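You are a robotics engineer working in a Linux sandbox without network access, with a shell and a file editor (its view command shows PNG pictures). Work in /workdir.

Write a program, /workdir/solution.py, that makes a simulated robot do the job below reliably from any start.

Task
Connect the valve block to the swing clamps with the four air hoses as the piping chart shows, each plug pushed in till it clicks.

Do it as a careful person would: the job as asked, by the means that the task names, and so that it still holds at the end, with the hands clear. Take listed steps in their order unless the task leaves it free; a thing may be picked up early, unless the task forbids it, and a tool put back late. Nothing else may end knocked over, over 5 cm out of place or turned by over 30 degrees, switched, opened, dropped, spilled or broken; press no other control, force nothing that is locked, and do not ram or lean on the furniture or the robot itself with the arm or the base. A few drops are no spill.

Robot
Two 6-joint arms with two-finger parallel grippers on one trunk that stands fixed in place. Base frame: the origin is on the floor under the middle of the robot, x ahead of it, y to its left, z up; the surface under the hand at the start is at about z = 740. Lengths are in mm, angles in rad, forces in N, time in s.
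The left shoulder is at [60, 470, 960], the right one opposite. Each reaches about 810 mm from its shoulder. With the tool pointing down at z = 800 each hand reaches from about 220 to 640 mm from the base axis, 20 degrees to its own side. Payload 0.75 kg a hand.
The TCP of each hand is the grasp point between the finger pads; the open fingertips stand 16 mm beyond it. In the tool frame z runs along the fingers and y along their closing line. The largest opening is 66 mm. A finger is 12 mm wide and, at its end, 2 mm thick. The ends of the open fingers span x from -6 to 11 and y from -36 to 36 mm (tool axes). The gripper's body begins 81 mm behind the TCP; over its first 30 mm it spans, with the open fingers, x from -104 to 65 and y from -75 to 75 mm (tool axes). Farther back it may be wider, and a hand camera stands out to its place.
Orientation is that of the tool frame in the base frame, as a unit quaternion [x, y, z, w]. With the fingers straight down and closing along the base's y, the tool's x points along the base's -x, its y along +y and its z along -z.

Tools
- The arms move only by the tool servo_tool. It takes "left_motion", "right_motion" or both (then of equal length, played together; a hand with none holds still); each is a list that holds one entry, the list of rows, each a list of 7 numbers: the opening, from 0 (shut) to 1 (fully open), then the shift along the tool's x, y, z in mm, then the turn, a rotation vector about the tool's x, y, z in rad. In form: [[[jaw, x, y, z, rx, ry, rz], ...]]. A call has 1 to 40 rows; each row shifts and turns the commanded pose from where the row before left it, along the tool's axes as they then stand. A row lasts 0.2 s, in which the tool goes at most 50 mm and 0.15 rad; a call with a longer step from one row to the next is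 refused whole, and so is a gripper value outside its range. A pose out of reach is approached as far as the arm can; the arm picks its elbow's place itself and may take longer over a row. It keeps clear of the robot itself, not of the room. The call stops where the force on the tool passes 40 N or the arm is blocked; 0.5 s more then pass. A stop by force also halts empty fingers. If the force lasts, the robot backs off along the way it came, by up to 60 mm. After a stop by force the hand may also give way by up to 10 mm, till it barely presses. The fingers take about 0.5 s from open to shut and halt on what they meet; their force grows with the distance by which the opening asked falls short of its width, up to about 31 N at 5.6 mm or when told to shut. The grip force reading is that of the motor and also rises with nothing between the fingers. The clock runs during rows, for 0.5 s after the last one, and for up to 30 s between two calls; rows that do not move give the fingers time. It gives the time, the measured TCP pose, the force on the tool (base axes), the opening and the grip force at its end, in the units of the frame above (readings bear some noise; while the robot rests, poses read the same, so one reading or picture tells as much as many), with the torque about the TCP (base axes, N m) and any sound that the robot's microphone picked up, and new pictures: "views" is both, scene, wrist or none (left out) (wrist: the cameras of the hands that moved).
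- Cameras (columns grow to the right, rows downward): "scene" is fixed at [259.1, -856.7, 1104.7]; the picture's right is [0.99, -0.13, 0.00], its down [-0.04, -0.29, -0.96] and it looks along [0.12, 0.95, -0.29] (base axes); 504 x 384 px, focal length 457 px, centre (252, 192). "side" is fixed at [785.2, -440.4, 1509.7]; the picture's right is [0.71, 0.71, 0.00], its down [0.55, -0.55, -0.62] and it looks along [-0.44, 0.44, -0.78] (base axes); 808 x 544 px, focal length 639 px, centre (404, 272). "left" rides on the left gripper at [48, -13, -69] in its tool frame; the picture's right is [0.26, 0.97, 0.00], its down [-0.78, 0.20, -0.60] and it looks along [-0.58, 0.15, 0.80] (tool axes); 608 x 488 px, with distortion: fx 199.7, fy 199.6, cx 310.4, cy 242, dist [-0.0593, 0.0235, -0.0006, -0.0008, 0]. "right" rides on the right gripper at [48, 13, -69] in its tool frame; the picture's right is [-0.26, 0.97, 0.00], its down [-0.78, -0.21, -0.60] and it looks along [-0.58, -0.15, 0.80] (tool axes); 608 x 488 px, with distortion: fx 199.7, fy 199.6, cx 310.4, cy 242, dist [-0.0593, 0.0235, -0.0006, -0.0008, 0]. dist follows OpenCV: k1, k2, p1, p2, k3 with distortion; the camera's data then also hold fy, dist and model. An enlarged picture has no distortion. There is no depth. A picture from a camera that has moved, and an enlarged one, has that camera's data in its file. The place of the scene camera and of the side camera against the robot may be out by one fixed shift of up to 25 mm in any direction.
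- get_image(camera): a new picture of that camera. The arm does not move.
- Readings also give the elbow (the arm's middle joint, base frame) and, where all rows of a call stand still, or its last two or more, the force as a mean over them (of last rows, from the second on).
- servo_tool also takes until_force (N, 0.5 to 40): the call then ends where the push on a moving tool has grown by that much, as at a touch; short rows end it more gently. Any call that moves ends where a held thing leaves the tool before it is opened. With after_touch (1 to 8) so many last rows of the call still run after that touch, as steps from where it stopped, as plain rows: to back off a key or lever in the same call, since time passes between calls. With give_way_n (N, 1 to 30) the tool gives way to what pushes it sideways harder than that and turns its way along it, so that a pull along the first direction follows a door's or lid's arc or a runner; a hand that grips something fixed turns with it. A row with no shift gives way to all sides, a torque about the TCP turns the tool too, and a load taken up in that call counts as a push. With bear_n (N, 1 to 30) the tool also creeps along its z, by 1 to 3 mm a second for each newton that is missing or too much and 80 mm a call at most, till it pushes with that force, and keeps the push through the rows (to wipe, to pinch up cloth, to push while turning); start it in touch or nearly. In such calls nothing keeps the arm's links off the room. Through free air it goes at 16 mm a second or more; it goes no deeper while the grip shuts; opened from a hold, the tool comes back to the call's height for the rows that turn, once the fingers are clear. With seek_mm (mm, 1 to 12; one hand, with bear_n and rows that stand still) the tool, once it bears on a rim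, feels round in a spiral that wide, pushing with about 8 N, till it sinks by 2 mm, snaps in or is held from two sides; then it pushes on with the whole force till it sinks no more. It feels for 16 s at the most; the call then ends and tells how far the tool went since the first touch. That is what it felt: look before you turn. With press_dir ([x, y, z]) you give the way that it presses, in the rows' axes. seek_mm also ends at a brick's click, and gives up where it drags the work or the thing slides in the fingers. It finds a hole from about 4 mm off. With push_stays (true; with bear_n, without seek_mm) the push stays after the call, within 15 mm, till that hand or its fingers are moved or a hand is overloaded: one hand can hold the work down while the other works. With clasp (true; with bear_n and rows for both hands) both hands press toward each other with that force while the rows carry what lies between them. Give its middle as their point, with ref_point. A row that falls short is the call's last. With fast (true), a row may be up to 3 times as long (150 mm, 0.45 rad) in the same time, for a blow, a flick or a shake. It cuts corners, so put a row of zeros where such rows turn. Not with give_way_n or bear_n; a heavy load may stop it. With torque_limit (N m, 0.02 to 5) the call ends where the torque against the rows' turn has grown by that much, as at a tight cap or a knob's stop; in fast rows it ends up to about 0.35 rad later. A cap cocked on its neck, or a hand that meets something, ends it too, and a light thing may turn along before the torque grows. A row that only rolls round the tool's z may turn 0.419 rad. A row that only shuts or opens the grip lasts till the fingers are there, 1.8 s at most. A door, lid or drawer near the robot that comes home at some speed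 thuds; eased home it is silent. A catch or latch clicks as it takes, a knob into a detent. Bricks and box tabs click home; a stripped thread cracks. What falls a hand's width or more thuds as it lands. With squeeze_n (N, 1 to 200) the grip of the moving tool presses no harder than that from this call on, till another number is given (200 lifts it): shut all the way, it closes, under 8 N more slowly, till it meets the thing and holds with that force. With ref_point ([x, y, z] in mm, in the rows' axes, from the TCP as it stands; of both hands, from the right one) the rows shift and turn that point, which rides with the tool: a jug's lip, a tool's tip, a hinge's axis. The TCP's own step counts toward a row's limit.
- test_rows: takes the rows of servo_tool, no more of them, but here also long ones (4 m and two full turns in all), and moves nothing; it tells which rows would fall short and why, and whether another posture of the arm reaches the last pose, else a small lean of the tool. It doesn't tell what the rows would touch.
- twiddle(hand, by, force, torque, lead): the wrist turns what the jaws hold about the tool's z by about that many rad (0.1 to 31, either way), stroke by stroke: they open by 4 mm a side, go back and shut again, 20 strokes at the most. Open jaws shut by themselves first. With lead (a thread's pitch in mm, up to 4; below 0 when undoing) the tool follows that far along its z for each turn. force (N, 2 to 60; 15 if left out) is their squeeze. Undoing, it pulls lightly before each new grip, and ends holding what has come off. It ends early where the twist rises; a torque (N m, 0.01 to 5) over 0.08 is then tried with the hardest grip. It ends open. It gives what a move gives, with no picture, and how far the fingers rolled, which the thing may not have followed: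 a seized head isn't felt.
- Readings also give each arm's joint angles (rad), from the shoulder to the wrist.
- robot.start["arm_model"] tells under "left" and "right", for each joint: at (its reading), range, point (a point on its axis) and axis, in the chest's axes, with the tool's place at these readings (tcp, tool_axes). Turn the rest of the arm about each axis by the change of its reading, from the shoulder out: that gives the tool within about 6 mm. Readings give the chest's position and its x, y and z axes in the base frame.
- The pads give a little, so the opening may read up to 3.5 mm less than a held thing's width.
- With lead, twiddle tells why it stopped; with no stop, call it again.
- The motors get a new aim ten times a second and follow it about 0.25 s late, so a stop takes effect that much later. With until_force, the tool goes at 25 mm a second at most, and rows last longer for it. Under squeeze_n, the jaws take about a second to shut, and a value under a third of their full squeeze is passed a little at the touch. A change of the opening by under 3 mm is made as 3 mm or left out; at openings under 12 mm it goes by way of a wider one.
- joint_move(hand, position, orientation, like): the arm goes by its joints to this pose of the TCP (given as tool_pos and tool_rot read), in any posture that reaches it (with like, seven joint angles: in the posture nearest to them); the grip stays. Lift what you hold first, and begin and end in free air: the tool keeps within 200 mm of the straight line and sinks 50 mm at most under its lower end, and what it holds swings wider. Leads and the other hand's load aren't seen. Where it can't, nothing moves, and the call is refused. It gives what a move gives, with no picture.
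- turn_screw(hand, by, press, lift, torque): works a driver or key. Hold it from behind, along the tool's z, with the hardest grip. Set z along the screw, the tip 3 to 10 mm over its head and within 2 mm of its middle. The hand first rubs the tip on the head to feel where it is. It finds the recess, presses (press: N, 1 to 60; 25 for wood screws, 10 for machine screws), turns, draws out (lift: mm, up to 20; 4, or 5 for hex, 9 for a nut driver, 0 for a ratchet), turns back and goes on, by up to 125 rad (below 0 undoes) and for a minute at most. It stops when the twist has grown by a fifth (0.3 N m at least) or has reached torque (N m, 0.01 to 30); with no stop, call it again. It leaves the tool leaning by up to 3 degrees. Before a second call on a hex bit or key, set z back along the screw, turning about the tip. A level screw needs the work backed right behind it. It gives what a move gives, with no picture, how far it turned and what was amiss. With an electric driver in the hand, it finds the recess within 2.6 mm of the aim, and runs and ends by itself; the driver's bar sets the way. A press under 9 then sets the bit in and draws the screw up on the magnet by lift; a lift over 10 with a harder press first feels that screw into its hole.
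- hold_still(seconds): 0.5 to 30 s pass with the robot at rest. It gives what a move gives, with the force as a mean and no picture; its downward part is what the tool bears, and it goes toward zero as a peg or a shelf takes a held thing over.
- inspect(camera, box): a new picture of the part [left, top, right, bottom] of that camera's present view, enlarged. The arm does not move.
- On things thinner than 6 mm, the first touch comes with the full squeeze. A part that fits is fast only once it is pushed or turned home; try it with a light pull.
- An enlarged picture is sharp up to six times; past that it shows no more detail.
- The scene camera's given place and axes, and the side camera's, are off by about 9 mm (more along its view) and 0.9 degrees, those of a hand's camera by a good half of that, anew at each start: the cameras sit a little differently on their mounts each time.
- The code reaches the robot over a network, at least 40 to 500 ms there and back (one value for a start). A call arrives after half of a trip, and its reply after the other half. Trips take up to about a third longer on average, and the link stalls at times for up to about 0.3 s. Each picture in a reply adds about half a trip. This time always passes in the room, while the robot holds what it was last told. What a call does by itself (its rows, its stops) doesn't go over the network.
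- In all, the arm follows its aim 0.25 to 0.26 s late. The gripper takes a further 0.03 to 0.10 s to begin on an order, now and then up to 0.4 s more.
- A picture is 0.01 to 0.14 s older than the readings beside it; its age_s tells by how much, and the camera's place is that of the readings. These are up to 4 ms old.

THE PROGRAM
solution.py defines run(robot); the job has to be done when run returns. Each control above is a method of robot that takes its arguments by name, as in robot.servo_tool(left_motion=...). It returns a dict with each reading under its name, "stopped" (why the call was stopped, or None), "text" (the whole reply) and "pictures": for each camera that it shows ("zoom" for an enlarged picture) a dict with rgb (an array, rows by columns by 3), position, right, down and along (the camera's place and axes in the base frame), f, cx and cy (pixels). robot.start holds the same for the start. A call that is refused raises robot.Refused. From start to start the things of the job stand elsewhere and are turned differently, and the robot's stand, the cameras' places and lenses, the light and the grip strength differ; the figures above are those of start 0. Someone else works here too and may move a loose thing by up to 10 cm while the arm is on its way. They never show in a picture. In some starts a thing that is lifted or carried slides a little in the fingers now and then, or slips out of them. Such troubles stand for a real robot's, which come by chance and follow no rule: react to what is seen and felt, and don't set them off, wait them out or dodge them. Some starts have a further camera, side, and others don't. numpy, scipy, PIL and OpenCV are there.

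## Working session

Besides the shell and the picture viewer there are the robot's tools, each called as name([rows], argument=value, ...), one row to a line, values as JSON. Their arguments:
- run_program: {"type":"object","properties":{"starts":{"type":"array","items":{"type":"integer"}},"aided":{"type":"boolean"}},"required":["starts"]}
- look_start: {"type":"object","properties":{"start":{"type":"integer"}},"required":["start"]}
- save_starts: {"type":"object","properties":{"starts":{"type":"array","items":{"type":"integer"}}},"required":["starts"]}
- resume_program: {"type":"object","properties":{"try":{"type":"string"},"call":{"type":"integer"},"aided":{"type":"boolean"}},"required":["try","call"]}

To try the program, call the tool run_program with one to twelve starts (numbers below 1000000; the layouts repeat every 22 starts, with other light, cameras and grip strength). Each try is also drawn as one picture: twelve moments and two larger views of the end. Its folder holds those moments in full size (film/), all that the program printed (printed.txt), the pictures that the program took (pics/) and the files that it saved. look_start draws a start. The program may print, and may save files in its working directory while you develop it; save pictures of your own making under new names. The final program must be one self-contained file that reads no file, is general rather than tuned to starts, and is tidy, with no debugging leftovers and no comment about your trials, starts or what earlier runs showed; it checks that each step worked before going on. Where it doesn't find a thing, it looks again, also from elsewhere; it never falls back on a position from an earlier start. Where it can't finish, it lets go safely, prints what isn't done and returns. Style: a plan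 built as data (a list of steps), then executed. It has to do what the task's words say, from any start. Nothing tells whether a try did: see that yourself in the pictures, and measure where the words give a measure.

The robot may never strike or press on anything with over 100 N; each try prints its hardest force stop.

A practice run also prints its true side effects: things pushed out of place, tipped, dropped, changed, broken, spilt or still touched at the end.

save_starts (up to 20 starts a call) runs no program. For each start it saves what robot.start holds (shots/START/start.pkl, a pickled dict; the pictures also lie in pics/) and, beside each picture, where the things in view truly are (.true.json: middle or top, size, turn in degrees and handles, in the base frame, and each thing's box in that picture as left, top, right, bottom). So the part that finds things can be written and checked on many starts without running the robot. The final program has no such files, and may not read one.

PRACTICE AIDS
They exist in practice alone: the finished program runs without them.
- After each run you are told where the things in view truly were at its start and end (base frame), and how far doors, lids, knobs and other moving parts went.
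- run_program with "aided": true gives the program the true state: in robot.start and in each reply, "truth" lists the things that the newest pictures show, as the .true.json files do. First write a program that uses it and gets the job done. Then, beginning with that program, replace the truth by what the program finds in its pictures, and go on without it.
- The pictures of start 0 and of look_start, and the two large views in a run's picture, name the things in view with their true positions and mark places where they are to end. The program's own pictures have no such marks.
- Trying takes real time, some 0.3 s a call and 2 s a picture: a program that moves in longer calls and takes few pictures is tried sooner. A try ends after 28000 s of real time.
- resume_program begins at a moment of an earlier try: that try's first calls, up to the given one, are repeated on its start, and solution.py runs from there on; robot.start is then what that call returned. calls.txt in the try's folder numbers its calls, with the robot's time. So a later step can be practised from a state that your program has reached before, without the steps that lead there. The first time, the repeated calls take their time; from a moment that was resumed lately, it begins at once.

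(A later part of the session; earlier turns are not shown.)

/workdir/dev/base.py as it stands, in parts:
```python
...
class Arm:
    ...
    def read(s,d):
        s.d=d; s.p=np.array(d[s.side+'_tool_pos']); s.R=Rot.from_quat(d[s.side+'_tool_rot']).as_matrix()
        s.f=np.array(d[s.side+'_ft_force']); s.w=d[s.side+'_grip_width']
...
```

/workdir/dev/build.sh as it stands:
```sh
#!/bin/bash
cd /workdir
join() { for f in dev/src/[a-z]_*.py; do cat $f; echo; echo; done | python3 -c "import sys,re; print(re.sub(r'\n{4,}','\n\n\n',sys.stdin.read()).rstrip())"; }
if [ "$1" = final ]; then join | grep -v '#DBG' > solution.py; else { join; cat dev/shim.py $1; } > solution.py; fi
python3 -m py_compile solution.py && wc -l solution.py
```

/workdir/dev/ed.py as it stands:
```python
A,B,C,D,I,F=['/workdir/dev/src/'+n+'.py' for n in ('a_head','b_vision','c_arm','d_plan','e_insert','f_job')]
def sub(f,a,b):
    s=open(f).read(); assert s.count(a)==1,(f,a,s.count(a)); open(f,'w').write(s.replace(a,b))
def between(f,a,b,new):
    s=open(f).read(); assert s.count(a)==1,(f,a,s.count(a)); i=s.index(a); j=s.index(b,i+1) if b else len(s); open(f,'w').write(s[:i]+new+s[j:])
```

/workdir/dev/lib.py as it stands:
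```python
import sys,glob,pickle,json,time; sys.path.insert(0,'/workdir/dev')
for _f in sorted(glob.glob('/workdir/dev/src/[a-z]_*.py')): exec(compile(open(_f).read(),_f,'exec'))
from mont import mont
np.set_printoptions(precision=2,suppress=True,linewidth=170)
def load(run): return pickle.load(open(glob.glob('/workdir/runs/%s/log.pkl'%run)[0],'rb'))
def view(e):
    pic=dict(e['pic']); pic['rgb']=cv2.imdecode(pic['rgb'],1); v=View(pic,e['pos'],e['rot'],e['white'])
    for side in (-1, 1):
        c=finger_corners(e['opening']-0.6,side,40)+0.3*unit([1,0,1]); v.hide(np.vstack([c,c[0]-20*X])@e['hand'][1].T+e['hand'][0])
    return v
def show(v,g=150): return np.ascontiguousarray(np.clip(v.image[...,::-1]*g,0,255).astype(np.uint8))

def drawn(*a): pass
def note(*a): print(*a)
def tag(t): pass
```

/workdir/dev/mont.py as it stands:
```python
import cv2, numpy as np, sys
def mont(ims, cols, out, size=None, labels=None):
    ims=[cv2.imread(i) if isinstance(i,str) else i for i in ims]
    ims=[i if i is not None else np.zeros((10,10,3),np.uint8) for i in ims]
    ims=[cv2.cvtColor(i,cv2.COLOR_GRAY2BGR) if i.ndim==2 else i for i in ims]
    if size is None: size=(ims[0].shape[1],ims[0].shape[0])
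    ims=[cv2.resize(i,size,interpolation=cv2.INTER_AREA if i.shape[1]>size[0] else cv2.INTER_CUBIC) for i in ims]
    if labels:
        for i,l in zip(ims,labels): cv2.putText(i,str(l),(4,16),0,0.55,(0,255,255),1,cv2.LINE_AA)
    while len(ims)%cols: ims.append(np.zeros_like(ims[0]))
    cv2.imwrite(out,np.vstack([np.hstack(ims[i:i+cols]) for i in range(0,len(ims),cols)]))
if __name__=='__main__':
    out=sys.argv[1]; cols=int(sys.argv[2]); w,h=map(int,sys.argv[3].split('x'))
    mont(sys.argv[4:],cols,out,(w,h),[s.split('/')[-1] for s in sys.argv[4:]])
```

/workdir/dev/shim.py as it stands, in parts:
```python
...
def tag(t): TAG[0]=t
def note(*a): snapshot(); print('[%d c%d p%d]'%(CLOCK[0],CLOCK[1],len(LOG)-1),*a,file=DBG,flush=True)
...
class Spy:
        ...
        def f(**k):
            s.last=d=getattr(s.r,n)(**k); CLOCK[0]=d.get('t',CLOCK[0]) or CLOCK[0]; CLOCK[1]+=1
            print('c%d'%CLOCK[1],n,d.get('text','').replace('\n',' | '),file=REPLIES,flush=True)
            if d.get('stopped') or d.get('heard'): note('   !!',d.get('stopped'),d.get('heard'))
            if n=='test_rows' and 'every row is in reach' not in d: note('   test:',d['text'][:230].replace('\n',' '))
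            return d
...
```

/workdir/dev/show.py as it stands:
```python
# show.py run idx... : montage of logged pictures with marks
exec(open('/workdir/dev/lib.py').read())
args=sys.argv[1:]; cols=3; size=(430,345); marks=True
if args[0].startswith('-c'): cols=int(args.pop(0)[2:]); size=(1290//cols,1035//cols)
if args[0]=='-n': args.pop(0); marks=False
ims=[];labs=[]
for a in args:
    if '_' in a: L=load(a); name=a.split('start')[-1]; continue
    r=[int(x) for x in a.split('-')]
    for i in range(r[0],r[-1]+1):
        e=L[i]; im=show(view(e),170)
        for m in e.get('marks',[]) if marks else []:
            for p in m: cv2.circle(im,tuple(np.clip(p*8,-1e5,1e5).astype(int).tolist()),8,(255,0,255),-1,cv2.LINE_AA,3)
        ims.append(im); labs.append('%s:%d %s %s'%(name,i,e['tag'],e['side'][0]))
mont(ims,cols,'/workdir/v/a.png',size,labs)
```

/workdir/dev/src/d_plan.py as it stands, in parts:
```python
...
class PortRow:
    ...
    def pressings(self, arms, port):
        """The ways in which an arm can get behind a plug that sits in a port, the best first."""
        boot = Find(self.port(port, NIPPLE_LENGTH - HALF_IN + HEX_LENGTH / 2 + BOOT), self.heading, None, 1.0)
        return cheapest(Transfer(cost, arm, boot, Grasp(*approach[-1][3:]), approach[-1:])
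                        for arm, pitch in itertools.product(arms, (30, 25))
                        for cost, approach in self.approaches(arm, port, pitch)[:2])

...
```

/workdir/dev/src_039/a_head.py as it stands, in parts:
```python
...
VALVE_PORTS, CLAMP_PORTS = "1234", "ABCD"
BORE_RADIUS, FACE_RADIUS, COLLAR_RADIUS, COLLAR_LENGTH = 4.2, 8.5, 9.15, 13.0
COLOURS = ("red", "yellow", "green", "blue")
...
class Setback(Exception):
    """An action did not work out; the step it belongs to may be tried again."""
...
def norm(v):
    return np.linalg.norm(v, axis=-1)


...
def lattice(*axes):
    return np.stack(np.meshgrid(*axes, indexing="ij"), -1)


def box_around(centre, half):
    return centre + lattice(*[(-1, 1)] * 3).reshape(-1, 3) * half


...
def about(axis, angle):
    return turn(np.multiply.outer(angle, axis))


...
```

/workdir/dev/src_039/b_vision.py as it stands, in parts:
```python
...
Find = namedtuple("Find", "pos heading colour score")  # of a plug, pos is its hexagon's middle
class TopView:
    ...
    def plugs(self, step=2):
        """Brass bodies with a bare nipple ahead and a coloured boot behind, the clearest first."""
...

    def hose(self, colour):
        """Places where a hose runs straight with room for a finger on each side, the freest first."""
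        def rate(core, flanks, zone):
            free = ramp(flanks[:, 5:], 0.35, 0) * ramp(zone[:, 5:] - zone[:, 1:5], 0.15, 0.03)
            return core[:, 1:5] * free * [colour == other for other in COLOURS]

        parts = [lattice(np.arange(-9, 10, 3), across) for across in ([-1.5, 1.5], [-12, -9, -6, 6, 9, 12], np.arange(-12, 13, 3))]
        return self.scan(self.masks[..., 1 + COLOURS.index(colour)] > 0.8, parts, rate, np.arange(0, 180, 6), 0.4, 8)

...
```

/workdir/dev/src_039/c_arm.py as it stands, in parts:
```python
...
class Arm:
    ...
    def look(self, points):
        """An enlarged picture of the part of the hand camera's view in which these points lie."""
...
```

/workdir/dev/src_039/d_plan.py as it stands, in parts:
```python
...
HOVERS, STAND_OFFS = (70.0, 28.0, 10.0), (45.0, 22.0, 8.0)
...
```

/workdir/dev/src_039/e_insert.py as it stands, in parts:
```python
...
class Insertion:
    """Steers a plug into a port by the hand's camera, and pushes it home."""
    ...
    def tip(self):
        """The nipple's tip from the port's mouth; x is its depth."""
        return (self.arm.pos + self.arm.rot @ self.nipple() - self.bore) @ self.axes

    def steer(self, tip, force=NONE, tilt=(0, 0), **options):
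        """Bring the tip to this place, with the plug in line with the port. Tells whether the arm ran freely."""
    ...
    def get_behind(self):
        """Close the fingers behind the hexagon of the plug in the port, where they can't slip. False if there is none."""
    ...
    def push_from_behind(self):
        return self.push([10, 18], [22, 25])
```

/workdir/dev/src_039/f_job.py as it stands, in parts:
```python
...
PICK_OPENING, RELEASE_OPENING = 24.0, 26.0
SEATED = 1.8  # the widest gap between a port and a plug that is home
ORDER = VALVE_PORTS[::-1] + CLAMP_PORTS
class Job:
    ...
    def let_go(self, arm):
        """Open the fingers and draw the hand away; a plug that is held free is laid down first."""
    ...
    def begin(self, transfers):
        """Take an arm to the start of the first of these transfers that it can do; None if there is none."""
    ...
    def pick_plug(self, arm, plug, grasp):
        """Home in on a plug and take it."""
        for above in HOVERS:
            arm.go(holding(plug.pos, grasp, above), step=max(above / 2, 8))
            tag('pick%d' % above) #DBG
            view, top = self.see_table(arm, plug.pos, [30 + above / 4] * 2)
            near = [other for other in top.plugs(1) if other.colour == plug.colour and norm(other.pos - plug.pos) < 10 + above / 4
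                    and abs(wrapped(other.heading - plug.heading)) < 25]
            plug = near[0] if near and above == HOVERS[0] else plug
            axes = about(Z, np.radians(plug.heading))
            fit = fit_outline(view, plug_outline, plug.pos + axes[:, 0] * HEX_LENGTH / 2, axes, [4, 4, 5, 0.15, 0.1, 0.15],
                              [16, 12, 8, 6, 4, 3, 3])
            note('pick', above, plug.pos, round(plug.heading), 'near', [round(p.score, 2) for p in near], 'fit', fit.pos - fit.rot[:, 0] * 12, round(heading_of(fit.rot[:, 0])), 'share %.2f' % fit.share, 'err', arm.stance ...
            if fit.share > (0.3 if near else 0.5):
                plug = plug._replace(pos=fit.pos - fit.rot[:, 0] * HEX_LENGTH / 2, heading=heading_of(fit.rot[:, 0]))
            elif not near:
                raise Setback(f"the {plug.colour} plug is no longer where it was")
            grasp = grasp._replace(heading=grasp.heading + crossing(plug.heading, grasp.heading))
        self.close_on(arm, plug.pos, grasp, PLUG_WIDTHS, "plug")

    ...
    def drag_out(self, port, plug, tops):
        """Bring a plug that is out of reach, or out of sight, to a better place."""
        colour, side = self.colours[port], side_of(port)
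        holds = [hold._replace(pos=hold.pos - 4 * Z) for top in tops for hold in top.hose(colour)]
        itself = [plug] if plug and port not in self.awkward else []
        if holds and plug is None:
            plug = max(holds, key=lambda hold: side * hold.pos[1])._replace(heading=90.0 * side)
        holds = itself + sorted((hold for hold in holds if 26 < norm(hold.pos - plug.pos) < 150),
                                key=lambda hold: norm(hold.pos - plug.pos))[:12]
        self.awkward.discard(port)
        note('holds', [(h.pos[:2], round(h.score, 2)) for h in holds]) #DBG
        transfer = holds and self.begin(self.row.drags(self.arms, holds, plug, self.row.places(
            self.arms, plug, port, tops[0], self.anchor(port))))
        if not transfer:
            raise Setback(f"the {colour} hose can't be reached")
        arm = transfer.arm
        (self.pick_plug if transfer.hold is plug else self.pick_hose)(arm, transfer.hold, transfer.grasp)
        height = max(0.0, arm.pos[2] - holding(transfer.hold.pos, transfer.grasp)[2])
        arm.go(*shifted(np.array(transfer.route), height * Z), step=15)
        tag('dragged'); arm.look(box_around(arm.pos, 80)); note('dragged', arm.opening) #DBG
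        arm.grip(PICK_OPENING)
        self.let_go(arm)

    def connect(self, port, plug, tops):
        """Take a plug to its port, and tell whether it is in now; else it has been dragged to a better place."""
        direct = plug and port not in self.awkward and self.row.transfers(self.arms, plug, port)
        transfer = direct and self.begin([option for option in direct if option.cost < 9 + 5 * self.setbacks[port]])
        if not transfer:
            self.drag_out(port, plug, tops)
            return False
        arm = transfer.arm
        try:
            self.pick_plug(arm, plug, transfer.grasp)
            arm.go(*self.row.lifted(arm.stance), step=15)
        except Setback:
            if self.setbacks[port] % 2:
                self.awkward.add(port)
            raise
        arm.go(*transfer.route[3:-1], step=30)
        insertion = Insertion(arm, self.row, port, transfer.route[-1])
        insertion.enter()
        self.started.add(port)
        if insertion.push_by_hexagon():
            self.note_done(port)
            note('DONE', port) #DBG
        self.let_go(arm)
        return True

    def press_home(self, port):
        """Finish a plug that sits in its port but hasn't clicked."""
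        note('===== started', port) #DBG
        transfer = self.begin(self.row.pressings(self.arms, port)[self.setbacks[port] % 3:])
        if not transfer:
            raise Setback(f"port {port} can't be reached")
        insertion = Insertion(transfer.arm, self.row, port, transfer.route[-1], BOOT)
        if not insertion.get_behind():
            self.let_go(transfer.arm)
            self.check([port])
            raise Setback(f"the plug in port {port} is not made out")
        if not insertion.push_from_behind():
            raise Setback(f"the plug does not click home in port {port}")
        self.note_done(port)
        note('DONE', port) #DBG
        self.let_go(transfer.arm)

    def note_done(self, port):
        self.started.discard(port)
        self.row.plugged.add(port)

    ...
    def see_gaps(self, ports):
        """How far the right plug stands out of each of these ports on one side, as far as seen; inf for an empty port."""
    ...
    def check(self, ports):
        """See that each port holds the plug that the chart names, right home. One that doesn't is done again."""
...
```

View /workdir/v/a.png

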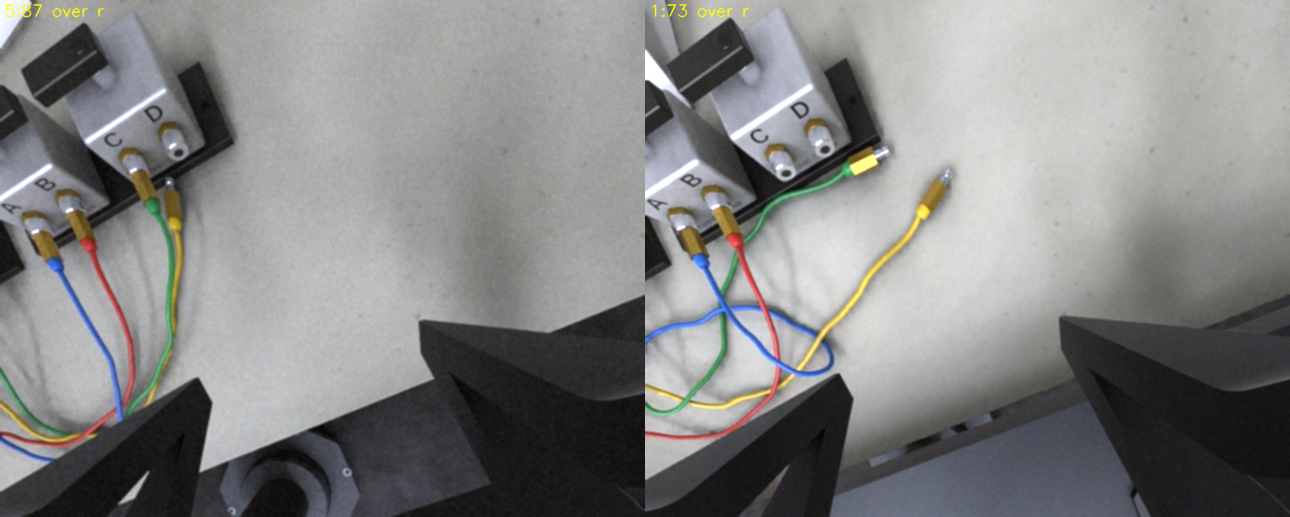

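```bash
cd /workdir; cat > dev/t25.py <<'EOF'
exec(open('/workdir/dev/lib.py').read())
cases=pickle.load(open('dev/cases.pkl','rb'))
def spots(f,along,across): return f.pos+lattice(along,across,[0]).reshape(-1,3)@about(Z,np.radians(f.heading)).T
out=[]
for n,c in enumerate(cases):
    plug=Find(*c['plug']); others=[Find(*f) for f in c['finds'] if norm(f[0]-plug.pos)>1]
    d=[(norm(spots(plug,[-7,-3,1],[-13,13])[:,None]-spots(o,np.arange(-14,15,4),[0])).min(),o) for o in others]
    if d:
        m,o=min(d,key=lambda t:t[0])
        if m<16: out.append((m,c['run'],c['i'],c['port'],plug.colour,o.colour,round(o.score,2)))
for o in sorted(out): print(*o)
EOF
python3 dev/t25.py; python3 dev/sum.py 039_start20
```

```text
1.0943627090981258 038_start15 71 C green green 0.27
1.189983575312211 038_start12 16 4 green green 0.29
1.623191016784635 038_start15 70 C green green 0.3
1.7626348691351683 038_start15 82 C green green 0.28
3.0639325525927315 026_start4 117 B red yellow 0.31
3.1819848993621305 039_start20 73 A blue red 0.97
5.142525905068329 039_start20 73 B red blue 0.88
5.407208231234777 026_start3 105 C green yellow 0.28
5.59495872064694 038_start15 70 D yellow green 0.3
5.634110255250041 026_start1 96 B red yellow 0.27
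5.834613937350279 038_start15 72 D yellow green 0.35
6.360640136081896 038_start15 92 D yellow green 0.76
6.708473731694014 038_start15 82 D yellow green 0.28
6.714069917833669 026_start5 79 B red yellow 0.29
7.306111900868319 038_start15 92 C green yellow 0.82
8.500239219970178 032_start7 62 B red yellow 0.96
8.872906283826373 039_start20 78 A blue red 0.94
9.332458500168926 026_start1 16 3 yellow yellow 0.35
9.428177835519197 032_start7 72 D yellow red 0.98
9.558237744553203 032_start7 72 B red yellow 0.99
9.657791876570306 025_start4 77 D yellow yellow 0.31
9.776098149461635 039_start21 88 D yellow yellow 0.3
9.871669693130523 025_start0 78 D yellow yellow 0.28
9.887168521261083 038_start14 38 3 yellow yellow 0.33
9.956107979078324 032_start9 95 D yellow yellow 0.27
10.007781295596605 026_start4 81 D yellow yellow 0.41
10.068823770810242 032_start4 72 D yellow yellow 0.26
10.14294390829874 026_start5 16 3 yellow yellow 0.25
10.215077058535462 032_start8 80 D yellow yellow 0.3
10.215077058535483 039_start20 141 D yellow yellow 0.27
10.301939021838354 032_start9 59 D yellow yellow 0.35
10.314961689894734 032_start7 62 D yellow red 0.97
10.344370939038637 032_start8 60 D yellow yellow 0.32
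10.355513364330381 032_start6 81 D yellow yellow 0.28
10.355513364330402 039_start21 116 D yellow yellow 0.29
10.444179709853747 025_start5 67 D yellow yellow 0.32
10.507232407779105 026_start3 95 D yellow yellow 0.25
10.521488905662213 038_start13 72 D yellow yellow 0.29
10.527010494612318 026_start1 98 D yellow yellow 0.25
10.528759328502595 039_start21 37 3 yellow yellow 0.26
10.588934459080079 038_start15 18 3 yellow yellow 0.3
10.599896226915938 026_start2 97 D yellow yellow 0.26
10.629617548420502 039_start20 68 D yellow yellow 0.29
10.705337257780197 025_start1 16 3 yellow yellow 0.27
10.741982632328245 039_start21 88 B red yellow 0.3
10.771460680431277 032_start7 16 3 yellow yellow 0.36
10.771460680431277 039_start18 15 3 yellow yellow 0.27
10.827273449763418 025_start4 15 3 yellow yellow 0.26
10.866301116884824 026_start4 55 D yellow yellow 0.27
10.866301116884824 039_start18 62 D yellow yellow 0.26
10.866301116884861 032_start8 70 D yellow yellow 0.27
10.883379521108592 025_start4 66 D yellow yellow 0.32
10.934390923963596 025_start0 88 D yellow yellow 0.3
10.934390923963596 038_start13 82 D yellow yellow 0.3
10.967526077448484 032_start6 15 3 yellow yellow 0.28
11.004182184694702 038_start11 84 D yellow yellow 0.27
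11.025837150630817 038_start11 65 D yellow yellow 0.27
11.025837150630817 038_start11 79 D yellow yellow 0.29
11.050602405891846 038_start13 97 D yellow yellow 0.3
11.081202378860093 039_start20 78 D yellow yellow 0.32
11.09579569296792 038_start12 60 D yellow yellow 0.34
11.09579569296792 038_start12 70 D yellow yellow 0.3
11.09579569296794 026_start1 86 D yellow yellow 0.28
11.113556368092006 026_start5 56 D yellow yellow 0.27
11.181019149586374 025_start5 57 D yellow yellow 0.31
11.258447077730299 038_start16 115 D yellow yellow 0.27
11.30524771306846 026_start6 91 D yellow yellow 0.28
11.30524771306846 032_start6 71 D yellow yellow 0.32
11.305247713068507 039_start21 106 D yellow yellow 0.31
11.361535133524555 038_start12 80 D yellow yellow 0.3
11.364613865223976 039_start20 17 3 yellow yellow 0.3
11.42672313640912 038_start13 87 D yellow yellow 0.46
11.44741590744856 038_start12 16 3 yellow yellow 0.31
11.46716718182098 039_start17 81 D yellow yellow 0.29
11.46716718182098 039_start21 73 D yellow yellow 0.32
11.49984645231448 025_start0 15 3 yellow yellow 0.28
11.508943227279566 038_start13 87 C green yellow 0.97
11.570259215403036 025_start4 56 D yellow yellow 0.28
11.570259215403036 032_start10 84 D yellow yellow 0.28
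11.583614991829926 032_start7 92 D yellow yellow 0.33
11.707833730380711 038_start13 16 3 yellow yellow 0.29
11.707833730380711 039_start21 15 3 yellow yellow 0.31
11.710579046999928 032_start7 26 3 yellow yellow 0.31
11.723059651467553 025_start5 87 D yellow yellow 0.31
11.75287490242903 032_start10 74 D yellow yellow 0.32
11.765629139280085 039_start22 15 3 yellow yellow 0.3
11.795818356347485 026_start6 15 3 yellow yellow 0.25
11.799773632990954 026_start6 81 D yellow yellow 0.27
11.799773632990977 039_start20 100 D yellow yellow 0.3
11.883813048016783 026_start2 77 D yellow yellow 0.25
11.940028200834218 032_start10 21 3 yellow yellow 0.31
11.954959675430866 032_start10 94 D yellow yellow 0.34
11.954959675430866 039_start18 88 D yellow yellow 0.26
11.954959675430866 039_start21 101 D yellow yellow 0.28
11.954959675430906 026_start6 61 D yellow yellow 0.27
11.954959675430906 032_start6 61 D yellow yellow 0.28
11.954959675430906 039_start17 61 D yellow yellow 0.27
11.996225933726771 038_start11 55 D yellow yellow 0.27
11.996225933726771 038_start11 75 D yellow yellow 0.3
11.996225933726771 038_start14 120 D yellow yellow 0.27
12.032309383046348 038_start13 62 D yellow yellow 0.27
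12.379462325217922 026_start1 96 D yellow yellow 0.28
12.409910588489893 038_start14 136 3 yellow yellow 0.31
12.711597819196452 025_start0 68 D yellow yellow 0.26
12.81412913017401 025_start5 77 D yellow yellow 0.3
12.944940032414888 032_start4 62 A blue red 0.98
13.517730684731177 025_start5 16 3 yellow yellow 0.29
13.532087910200802 025_start4 76 D yellow yellow 0.25
13.629446195367594 025_start2 14 3 yellow yellow 0.26
13.678459186703162 032_start7 62 C green blue 0.86
14.006616545595069 038_start16 78 C green yellow 0.91
14.207992653084332 026_start4 67 D yellow yellow 0.25
14.213598369818135 025_start0 58 D yellow yellow 0.26
14.369969017387362 032_start7 62 A blue green 0.89
14.66733354959646 038_start16 105 D yellow green 0.88
14.750541063454838 039_start21 101 C green yellow 0.98
14.993925010239643 026_start2 77 C green red 0.98
15.131251768264509 038_start16 78 D yellow green 0.78
15.298064548201822 026_start2 87 C green red 0.96
15.614235447397679 038_start16 105 C green yellow 0.95
15.892123027231703 026_start2 77 B red green 0.92
## 039_start20
   4 green c66 p17 l 0.7 h108 p30 r0 w14.5/0.9 in8.3 F20,0,4,0,0 pull0.1 ok
   3 yellow c112 p28 l 0.0 h100 p30 r0 w14.5/2.5 in4.5 F20,0,4,0,0 pull0.0 ok
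   2 blue c160 p39 *l 11.1 h143 p40 r0 w3.5/5.8 l 0.0 h152 p30 r0 w14.5/1.2 in0.1 in4.8 F20,0,0,0,3 pull0.2 ok
   1 red c233 p55 l 0.0 h96 p30 r0 w14.5/1.4 in5. | started 1 c269 p63 PRESS l 0.0 h0 p30.0 r0.0 w9.9 F22,0,-1,0,0 pull0.3 ok
   A blue c297 p68 *r 20.7 h-143 p40 r-14 w3.5/6.7 r 0.0 h-84 p30 r0 !stopped in row 4 (right hand): the force on the tool pass w0.0/15.2 -> c341 p77 port the fingers did not close on the plug alone
   A blue c347 p78 r 0.0 h-80 p30 r0 !stopped in row 1 (right hand): the force on the tool pass w26.0/1.6 -> c364 p82 port the fingers did not close on the plug alone
   A blue c370 p83 *r 5.6 h-84 p20 r0 w3.5/4.2 r 2.8 h-88 p30 r-10 w13.6/2.6 in1. in2.3 in5. F20,0,6,0,0 pull0.1 ok
   B red c452 p100 r 0.0 h-60 p30 r0 w14.7/1. in7.6 F20,0,-1,0,0 pull0.2 ok
   C green c500 p112 *r 11.0 h-112 p0 r14 -> c510 p115 port the green plug is no longer where it was
   C green c522 p118 *r 11.2 h-112 p0 r14 -> c532 p121 port the green plug is no longer where it was
   C green c544 p124 *r 11.3 h-112 p0 r14 w14.0/-1.3 r 0.1 h-112 p30 r0 w14.5/1.4 in1.4 in4.9 F20,0,-1,0,0 pull0.1 ok
   D yellow c616 p141 r 5.2 h-36 p25 r10 !stopped in row 4 (right hand): the force on the tool pass !stopped in row 6 (right hand): the force on the tool pass w13.8/5.7 in5.2 | started D c654 p149 PRESS r 0.2 h0 p30.0 r-10.0 w9.9 F22,0,-1,0,0 pull0.6 ok
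   plugged {'A': -1.5, 'B': -1.5, 'C': 0.75, 'D': -2.25}
   plugged {'1': -2.0, '2': -2.5, '3': -2.25, '4': -1.75}
```

```bash
cd /workdir; python3 dev/sum.py 038_start15; python3 dev/show.py -c4 039_start20 73-82 113-115 141-147
```

```text
## 038_start15
   4 green c69 p18 *l 9.4 h80 p0 r-14 w13.6/0.4 l 0.9 h84 p30 r0 w14.4/0.9 in5.2 F20,0,-1,0,0 pull0.1 ok
   3 yellow c134 p34 l 0.1 h92 p30 r0 w14.4/1.8 in8.2 F20,0,-1,0,0 pull0.1 ok
   2 blue c176 p44 *l 8.1 h92 p0 r14 w12.4/0.7 l 0.0 h88 p30 r0 w14.4/1.2 in5.4 F20,0,-1,0,0 pull0.1 ok
   1 red c241 p60 l 0.4 h84 p35 r0 w14.4/1.7 in8. F20,0,-1,0,0 pull0.2 ok
   A blue c290 p72 r 6.4 h-96 p30 r-20 w12.4/3.7 in5. F20,0,4,0,0 pull0.2 ok
   B red c333 p82 r 0.0 h-84 p30 r0 w14.4/1.5 in5.1 F20,0,-1,0,0 pull0.2 ok
   C green c375 p92 r 0.0 h-76 p30 r0 w14.0/2. in4.7 F20,0,0,0,3 pull0.1 ok
   D yellow c421 p102 r 0.2 h-52 p30 r0 w14.4/1.6 in5.1 F20,0,-1,0,0 pull0.2 ok
   plugged {'A': -1.75, 'B': -1.75, 'C': -1.75, 'D': -2.25}
   plugged {'1': -2.0, '2': -2.75, '3': -2.5, '4': -1.75}
```

View /workdir/v/a.png

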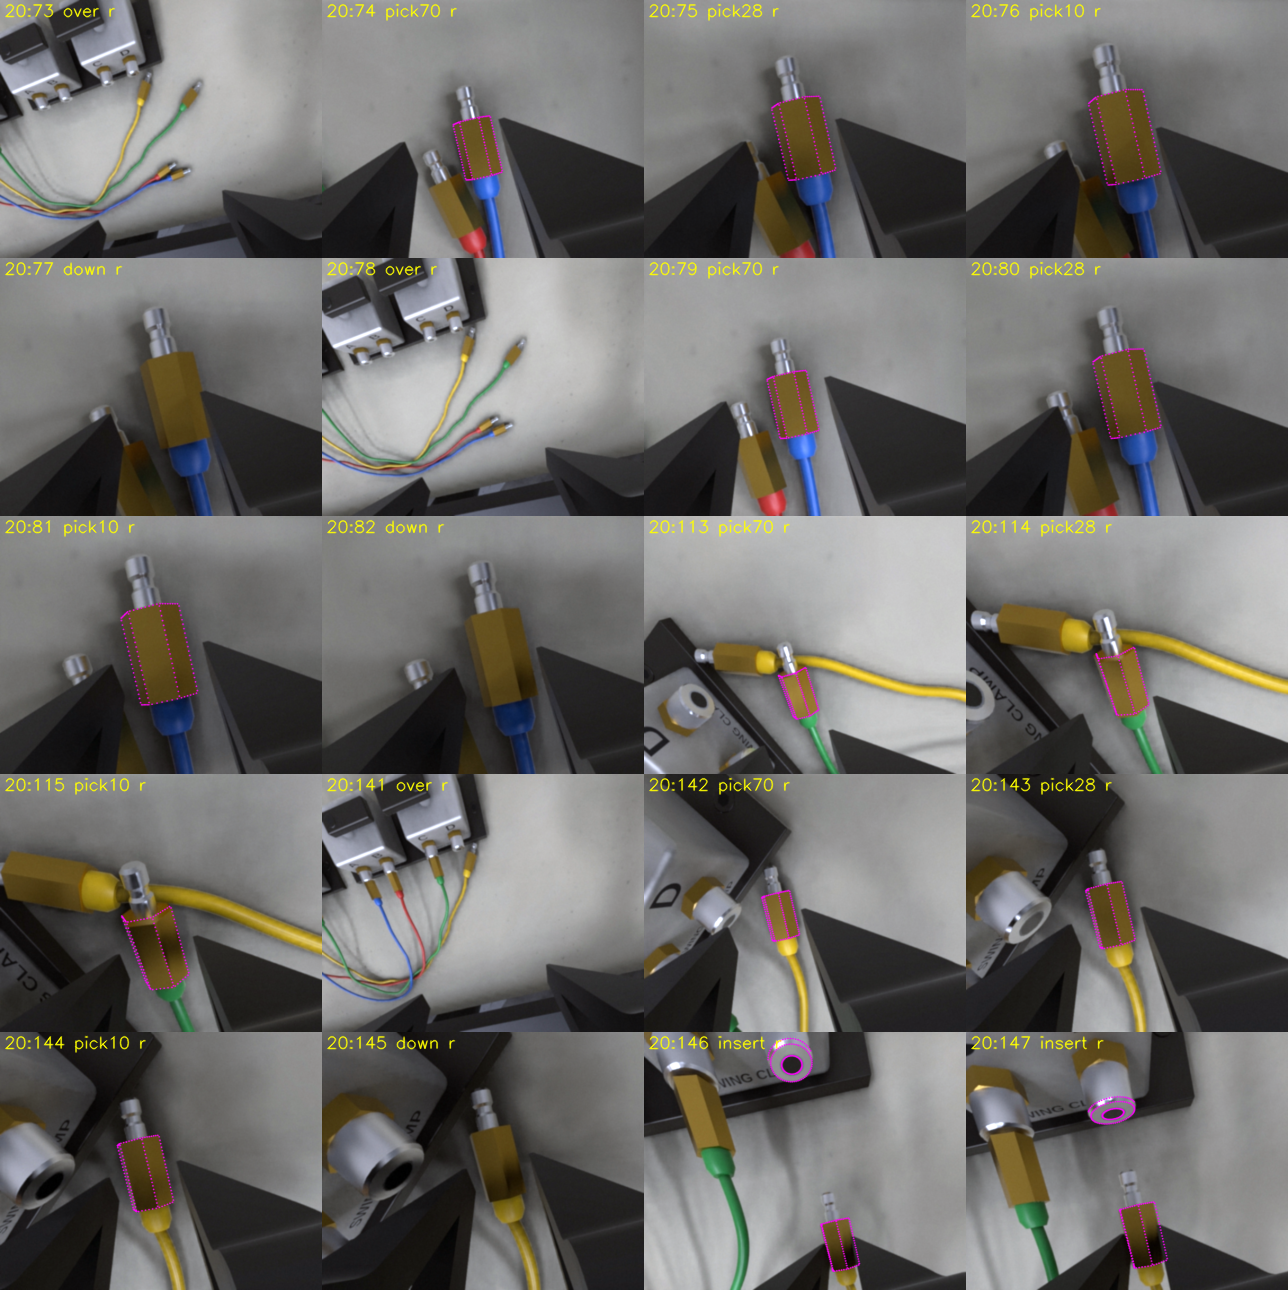

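```bash
cd /workdir; cat > /tmp/e.py <<'EOF'
exec(open('/workdir/dev/ed.py').read())
sub(A,'COLLAR_LENGTH = 4.2, 8.5, 9.15, 13.0','COLLAR_LENGTH = 4.2, 8.5, 9.15, 11.0')
sub(F,'SEATED = 1.8 ','SEATED = 1.6 ')
sub(B,'''    def hose(self, colour):''','''    def hems_in(self, plug):
        """Whether another plug lies where a finger would come down beside this one."""
        def spots(find, along, across):
            return find.pos + lattice(along, across, [0]).reshape(-1, 3) @ about(Z, np.radians(find.heading)).T

        fingers = spots(plug, [-7, -3, 1], [-13, 13])[:, None]
        return any(norm(fingers - spots(other, np.arange(-14, 15, 4), [0])).min() < 6
                   for other in self.plugs() if other.score > 0.45 and other.colour != plug.colour)

    def hose(self, colour):''')
sub(F,'''            if fit.share > (0.3 if near else 0.5):''','''            if fit.share > (0.3 if near or above < HOVERS[0] else 0.5):''')
sub(F,'''        holds = itself + sorted((hold for hold in holds if 26 < norm(hold.pos - plug.pos) < 150),
                                key=lambda hold: norm(hold.pos - plug.pos))[:12]
''','''        holds = sorted((hold for hold in holds if 26 < norm(hold.pos - plug.pos) < 320),
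                       key=lambda hold: norm(hold.pos - plug.pos))
        holds = itself + holds[:12] + holds[12:42:3]
''')
sub(F,'''        direct = plug and port not in self.awkward and self.row''','''        if plug and self.setbacks[port] % 2 == 0 and any(top.hems_in(plug) for top in tops):
            note('hemmed') #DBG
            self.awkward.add(port)
        direct = plug and port not in self.awkward and self.row''')
between(F,'''        if not insertion.get_behind():''','''    def note_done''','''        clicked = insertion.get_behind() and insertion.push_from_behind()
        if clicked:
            self.note_done(port)
            note('DONE', port) #DBG
        self.let_go(transfer.arm)
        if not clicked:
            self.check([port])
        if port not in self.row.plugged:
            raise Setback(f"the plug is not home in port {port}")

''')
sub(F,'''        """Finish a plug that sits in its port but hasn't clicked."""''','''        """Finish a plug that sits in its port but isn't right home."""''')
EOF
python3 /tmp/e.py; grep -n "plugged\|DONE\|SETB" runs/039_start21/dbg.txt | cut -c1-150; tail -5 runs/039_start21/calls.txt; cat dev/x3.py
```

```text
62:[144 c120 p30] DONE 4
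111:[243 c188 p46] DONE 3
160:[337 c255 p62] DONE 1
198:[396 c298 p72] DONE 2
208:[423 c321 p77] SETBACK connect a clamp port the right arm was stopped on its way
248:[477 c365 p87] DONE A
281:[526 c406 p96] SETBACK connect a clamp port the plug has slipped out of the fingers
304:[553 c429 p100] DONE B
350:[630 c494 p115] DONE C
405:[701 c556 p128] DONE D
406:[709 c563 p129] plugged {'A': -2.0, 'B': -2.25, 'C': 0.25, 'D': -2.25}
407:[717 c569 p130] plugged {'1': -2.0, '2': -2.5, '3': -2.5, '4': -2.0}
567 714.3 s test_rows
568 717.3 s servo_tool
569 717.4 s inspect
570 718.2 s test_rows
571 721.4 s servo_tool
import json,re
CFG=json.load(open('/workdir/dev/exp.json')); RESUME=(CFG['run'],CFG['call'])
def restore_insertion(job):
    num=lambda s:[float(x) for x in re.findall(r'-?\d+\.?\d*',s)]
    behind=0
    for l in open('/workdir/runs/%s/dbg.txt'%RESUME[0]):
        m=re.match(r'\[(\d+) c(\d+) p(-?\d+)\] (.*)',l)
        if not m or int(m[2])>RESUME[1]: continue
        t=m[4].strip()
        if t.startswith('====='): port=t.split()[1]
        if t.startswith('transfer') or t.startswith('press'):
            arm=job.arms[t.split()[1]=='right']; ins=Insertion(arm,job.row,port,np.array(num(t.split('[')[-1])),BOOT*t.startswith('press'))
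        if t.startswith('held'):
            v=num(t); p,y=np.radians(v[3]),np.radians(v[4]); x=unit(np.array([np.cos(p),y,np.sin(p)])); z=unit(np.cross(x,Y))
            ins.held=Fit(np.array(v[:3]),np.c_[x,np.cross(z,x),z],0,0)
        if t.startswith('bore') and 'None' not in t: ins.bore=np.array(num(t)[:3])+AIM_OFFSET
        if t.startswith('behind'): ins.bore=ins.bore+np.array(num(t)[:3])
    return ins
def EXPERIMENT(job):
    ins=restore_insertion(job); print('tip',ins.tip())
    for s in CFG['steps']:
        free=ins.steer(ins.tip()+X,s[:3],tilt=s[3:] or (0,0),step=8,learn=0)
        print(s,ins.tip(),ins.arm.force,ins.arm.heard,'' if free else 'STOP')
        if ins.arm.heard or not free: break
    else:
        tag('x'); ins.see_plug(); print('true tip',ins.tip(),ins.held.pos)
```

```bash
cd /workdir; echo "RESUME=('039_start21',563)" > /tmp/r.py; dev/build.sh /tmp/r.py; sed -n 560,565p runs/039_start21/calls.txt
```

```text
1432 solution.py
560 707.9 s servo_tool
561 708.0 s test_rows
562 709.2 s servo_tool
563 709.3 s inspect
564 711.3 s servo_tool
565 711.4 s test_rows
```

resume_program(try="039_start21", call=563)

```text
start 21: the program ran to its end; ended at 727 s after 17 calls; force stops 0; side effects: none; picture: runs/041_start21/film.png
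truly, at the start (base frame, mm): red air hose middle [422.0, -236.0, 745.0]; red hose plug middle [465.0, 1.0, 747.0], turned 161.0 degrees; red hose plug middle [393.0, -473.0, 747.0], turned 177.0 degrees; blue air hose middle [310.0, -62.0, 743.0]; blue hose plug middle [317.0, 183.0, 747.0], turned 25.0 degrees; blue hose plug middle [308.0, -307.0, 747.0], turned 35.0 degrees; yellow air hose middle [436.0, -197.0, 743.0]; yellow hose plug middle [418.0, 47.0, 747.0], turned 36.0 degrees; yellow hose plug middle [475.0, -439.0, 747.0], turned 131.0 degrees; green air hose middle [333.0, -167.0, 744.0]; green hose plug middle [301.0, 76.0, 747.0], turned -73.0 degrees; green hose plug middle [350.0, -413.0, 747.0], turned 135.0 degrees
truly, at the end (base frame, mm): red air hose middle [375.0, -111.0, 764.0]; red hose plug middle [485.0, 35.0, 785.0], turned -89.0 degrees; red hose plug middle [485.0, -240.0, 785.0], turned 109.0 degrees; blue air hose middle [363.0, -109.0, 766.0]; blue hose plug middle [485.0, -5.0, 785.0], turned -90.0 degrees; blue hose plug middle [485.0, -200.0, 785.0], turned 89.0 degrees; yellow air hose middle [379.0, -194.0, 770.0]; yellow hose plug middle [485.0, -45.0, 785.0], turned -89.0 degrees; yellow hose plug middle [485.0, -350.0, 785.0], turned -90.0 degrees; green air hose middle [370.0, -188.0, 762.0]; green hose plug middle [485.0, -85.0, 785.0], turned -90.0 degrees; green hose plug middle [485.0, -310.0, 784.0], turned -92.0 degrees
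All four hoses are connected.
```

```bash
cd /workdir; cat runs/041_start21/dbg.txt | cut -c1-200;  python3 dev/show.py -c2 041_start21 0-1 039_start21 129 039_start20 153-155 2>&1 | tail -1
```

```text
[710 c566 p0] plugged {'A': 0.0, 'B': -0.25, 'C': 2.5, 'D': -0.25}
[713 c569 p1] plugged {'A': 0.0, 'B': -0.25, 'C': 2.5, 'D': -0.25}
[715 c572 p2] plugged {'A': 0.0, 'B': -0.25, 'C': -0.75, 'D': -0.25}
[723 c578 p3] plugged {'1': 0.0, '2': -0.5, '3': -0.5, '4': 0.0}
[727 c580 p3] cpu 3.520273872 wall 1264.866225719452
```

View /workdir/v/a.png

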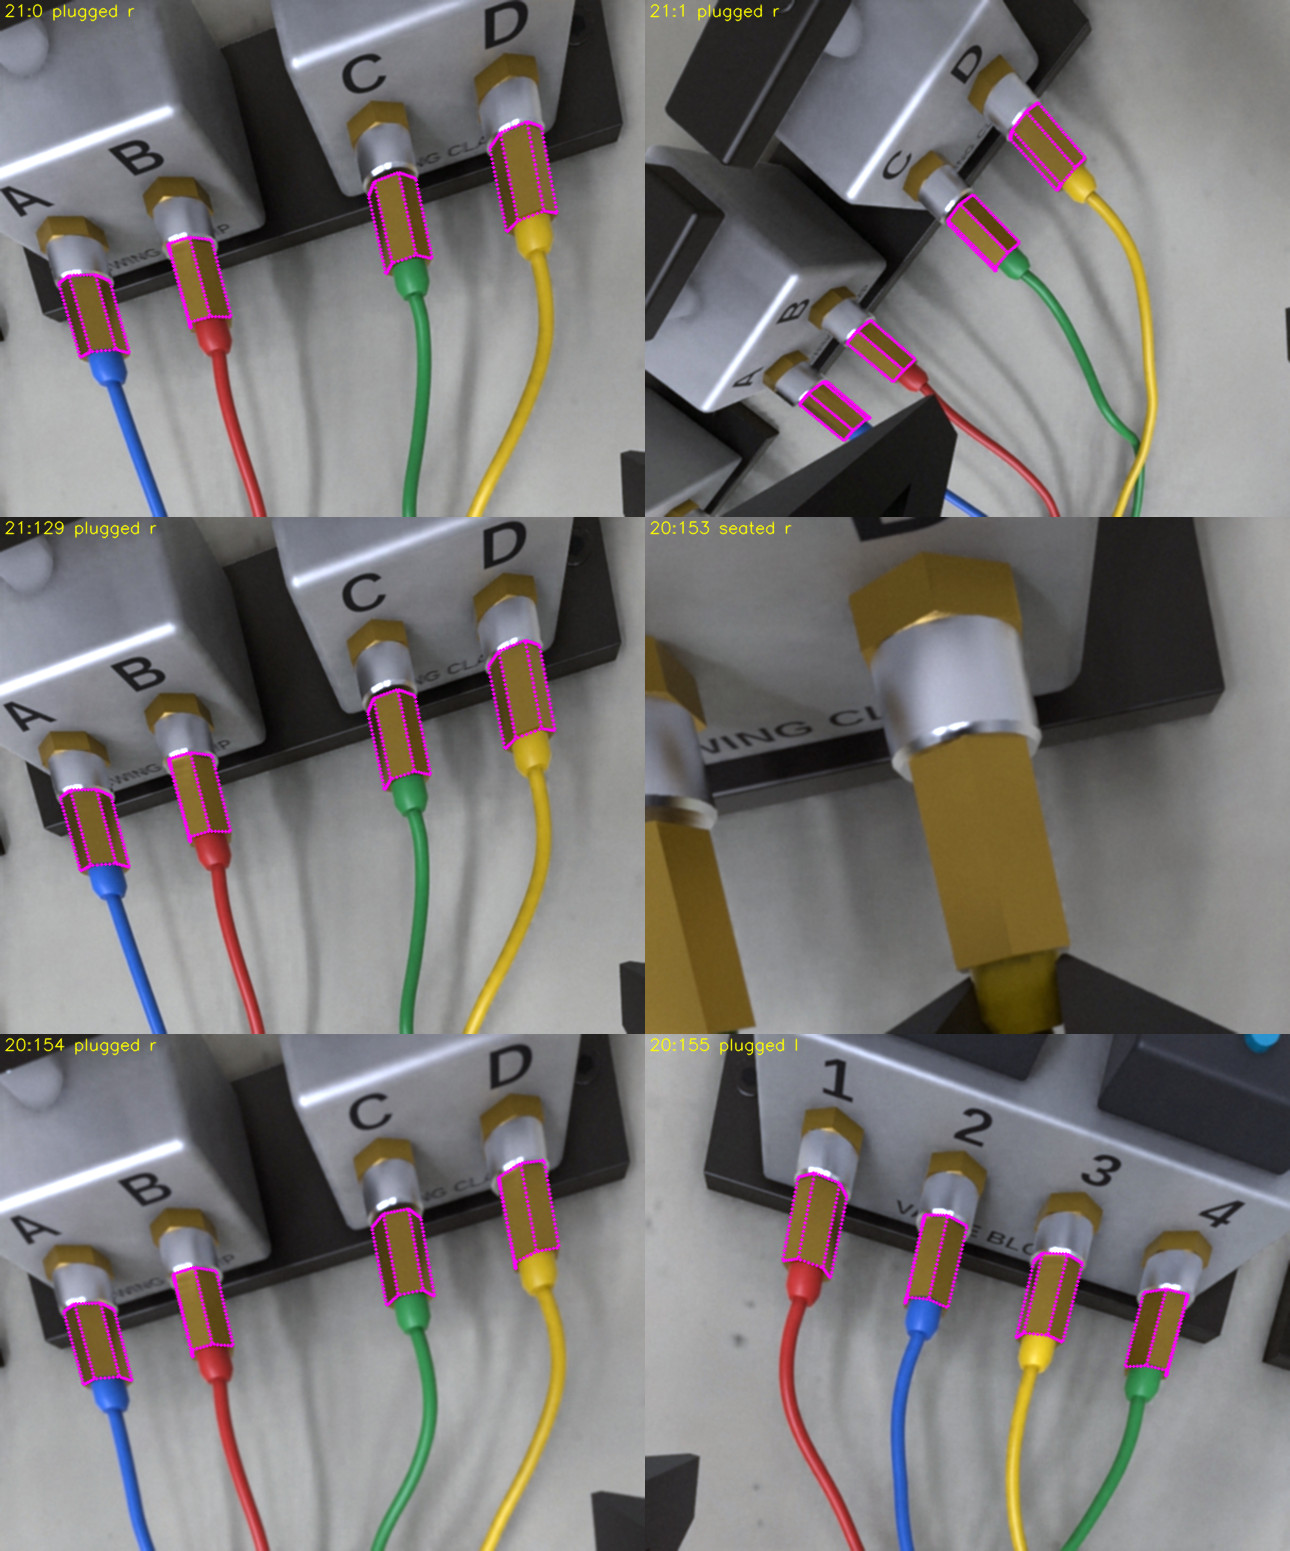

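```bash
cd /workdir; cat > /tmp/r.py <<'EOF'
RESUME=('039_start21',563)
def EXPERIMENT(job):
  for port in 'CB':
    transfer=job.begin(job.row.pressings(job.arms,port))
    ins=Insertion(transfer.arm,job.row,port,transfer.route[-1],0.0)
    ins.get_behind()
    print(port,'start',ins.tip(),ins.arm.opening)
    for f in (0,-2,-4,-6,-8,-10):
        ins.steer(ins.tip()-X,f*X,step=5,learn=0); print(f,ins.tip(),ins.arm.force,ins.arm.clicks)
        tag('pull%d'%f); ins.arm.look(box_around(ins.bore-10*X,20))
        if ins.tip()[0]<1: break
    for f in (5,10,15,20):
        ins.steer(ins.tip()+X,f*X,step=5,learn=0); print(f,ins.tip(),ins.arm.force,ins.arm.clicks)
    tag('pushed'); ins.arm.look(box_around(ins.bore-10*X,20))
    ins.steer(ins.tip(),2*X,step=5,learn=0)
    job.let_go(ins.arm)
  print(job.see_gaps('ABCD'))
EOF
dev/build.sh /tmp/r.py
```

```text
1448 solution.py
```

resume_program(try="039_start21", call=563)

```text
start 21: the program crashed; ended at 709 s after 0 calls; force stops 0; side effects: none; picture: runs/042_start21/film.png
truly, at the start (base frame, mm): red air hose middle [422.0, -236.0, 745.0]; red hose plug middle [465.0, 1.0, 747.0], turned 161.0 degrees; red hose plug middle [393.0, -473.0, 747.0], turned 177.0 degrees; blue air hose middle [310.0, -62.0, 743.0]; blue hose plug middle [317.0, 183.0, 747.0], turned 25.0 degrees; blue hose plug middle [308.0, -307.0, 747.0], turned 35.0 degrees; yellow air hose middle [436.0, -197.0, 743.0]; yellow hose plug middle [418.0, 47.0, 747.0], turned 36.0 degrees; yellow hose plug middle [475.0, -439.0, 747.0], turned 131.0 degrees; green air hose middle [333.0, -167.0, 744.0]; green hose plug middle [301.0, 76.0, 747.0], turned -73.0 degrees; green hose plug middle [350.0, -413.0,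 747.0], turned 135.0 degrees
truly, at the end (base frame, mm): red air hose middle [375.0, -111.0, 764.0]; red hose plug middle [485.0, 35.0, 785.0], turned -89.0 degrees; red hose plug middle [485.0, -240.0, 785.0], turned 109.0 degrees; blue air hose middle [363.0, -109.0, 766.0]; blue hose plug middle [485.0, -5.0, 785.0], turned -90.0 degrees; blue hose plug middle [485.0, -200.0, 785.0], turned 89.0 degrees; yellow air hose middle [379.0, -194.0, 770.0]; yellow hose plug middle [485.0, -45.0, 785.0], turned -89.0 degrees; yellow hose plug middle [485.0, -350.0, 785.0], turned -90.0 degrees; green air hose middle [370.0, -188.0, 762.0]; green hose plug middle [485.0, -85.0, 785.0], turned -90.0 degrees; green hose plug middle [485.0, -310.0, 784.0], turned -92.0 degrees
Traceback (most recent call last):
  File "solution.py", line 1427, in run
    try: EXPERIMENT(Job(spy)) if EXPERIMENT else _run(spy)
         ~~~~~~~~~~^^^^^^^^^^
  File "solution.py", line 1436, in EXPERIMENT
    ins=Insertion(transfer.arm,job.row,port,transfer.route[-1],0.0)
                  ^^^^^^^^^^^^
AttributeError: 'NoneType' object has no attribute 'arm'
```

```bash
cd /workdir; sed -i 's/    transfer=job.begin/    job.row.plugged.discard(port); transfer=job.begin/' /tmp/r.py; dev/build.sh /tmp/r.py
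```

```text
1448 solution.py
```

resume_program(try="039_start21", call=563)

```text
start 21: the program ran to its end; ended at 782 s after 76 calls; force stops 0; side effects: none; picture: runs/043_start21/film.png
truly, at the start (base frame, mm): red air hose middle [422.0, -236.0, 745.0]; red hose plug middle [465.0, 1.0, 747.0], turned 161.0 degrees; red hose plug middle [393.0, -473.0, 747.0], turned 177.0 degrees; blue air hose middle [310.0, -62.0, 743.0]; blue hose plug middle [317.0, 183.0, 747.0], turned 25.0 degrees; blue hose plug middle [308.0, -307.0, 747.0], turned 35.0 degrees; yellow air hose middle [436.0, -197.0, 743.0]; yellow hose plug middle [418.0, 47.0, 747.0], turned 36.0 degrees; yellow hose plug middle [475.0, -439.0, 747.0], turned 131.0 degrees; green air hose middle [333.0, -167.0, 744.0]; green hose plug middle [301.0, 76.0, 747.0], turned -73.0 degrees; green hose plug middle [350.0, -413.0, 747.0], turned 135.0 degrees
truly, at the end (base frame, mm): red air hose middle [368.0, -107.0, 756.0]; red hose plug middle [485.0, 35.0, 785.0], turned -87.0 degrees; red hose plug middle [475.0, -236.0, 747.0], turned -99.0 degrees; blue air hose middle [363.0, -108.0, 764.0]; blue hose plug middle [485.0, -5.0, 785.0], turned -90.0 degrees; blue hose plug middle [485.0, -200.0, 785.0], turned 89.0 degrees; yellow air hose middle [380.0, -195.0, 767.0]; yellow hose plug middle [485.0, -45.0, 785.0], turned -89.0 degrees; yellow hose plug middle [485.0, -350.0, 785.0], turned -90.0 degrees; green air hose middle [359.0, -194.0, 755.0]; green hose plug middle [485.0, -85.0, 785.0], turned -90.0 degrees; green hose plug middle [457.0, -328.0, 747.0], turned -86.0 degrees
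C start [ 8.4 -0.3 -0. ] 14.4
0 [ 8.2 -0.1  0.1] [ 8.4  1.9 -6.9] 4
-2 [ 8.1 -0.   0.5] [11.6  3.4 -6.9] 4
-4 [7.9 0.2 1.3] [ 9.6  0.1 -7.9] 4
-6 [ 6.8 -0.1  1.5] [15.7  3.2 -6.5] 4
-8 [ 6.3 -0.1  1.5] [13.9  2.3 -5.8] 4
-10 [-6.   3.7 -3.1] [ 3.3  0.9 -0.6] 4
5 [-5.   4.4 -2.5] [-5.4  0.7  3.5] 4
10 [-4.8  4.7 -3. ] [-18.   -3.4   1.9] 4
15 [-4.8  5.2 -3.1] [-25.1  -4.7   2.4] 4
20 [-4.4  5.3 -3.2] [-31.1  -3.8   2.8] 4
B start [7.6 0.3 0.6] 14.4
0 [7.6 0.1 0.8] [7.1 3.2 0.1] 4
-2 [ 7.5 -0.   1. ] [ 6.5  1.7 -0.9] 4
-4 [ 7.5 -0.1  1.2] [ 8.3  1.3 -0.9] 4
-6 [ 7.4 -0.2  1.3] [11.6  2.  -0.8] 4
-8 [ 6.4 -0.4  1.3] [11.2  0.8 -0.5] 4
-10 [-9.6  6.  -3.5] [ 1.4  0.8 -0.3] 4
5 [-6.4  7.6 -1.4] [-2.6  1.7  2.3] 4
10 [-6.3  7.8 -1.5] [-17.3  -1.7   1.9] 4
15 [-4.3  9.4  0. ] [-22.3  -2.7   1. ] 4
20 [-4.2  9.9  0.4] [-28.4  -4.9  -1.1] 4
{'A': 0.25, 'B': inf, 'C': inf, 'D': -0.25}
```

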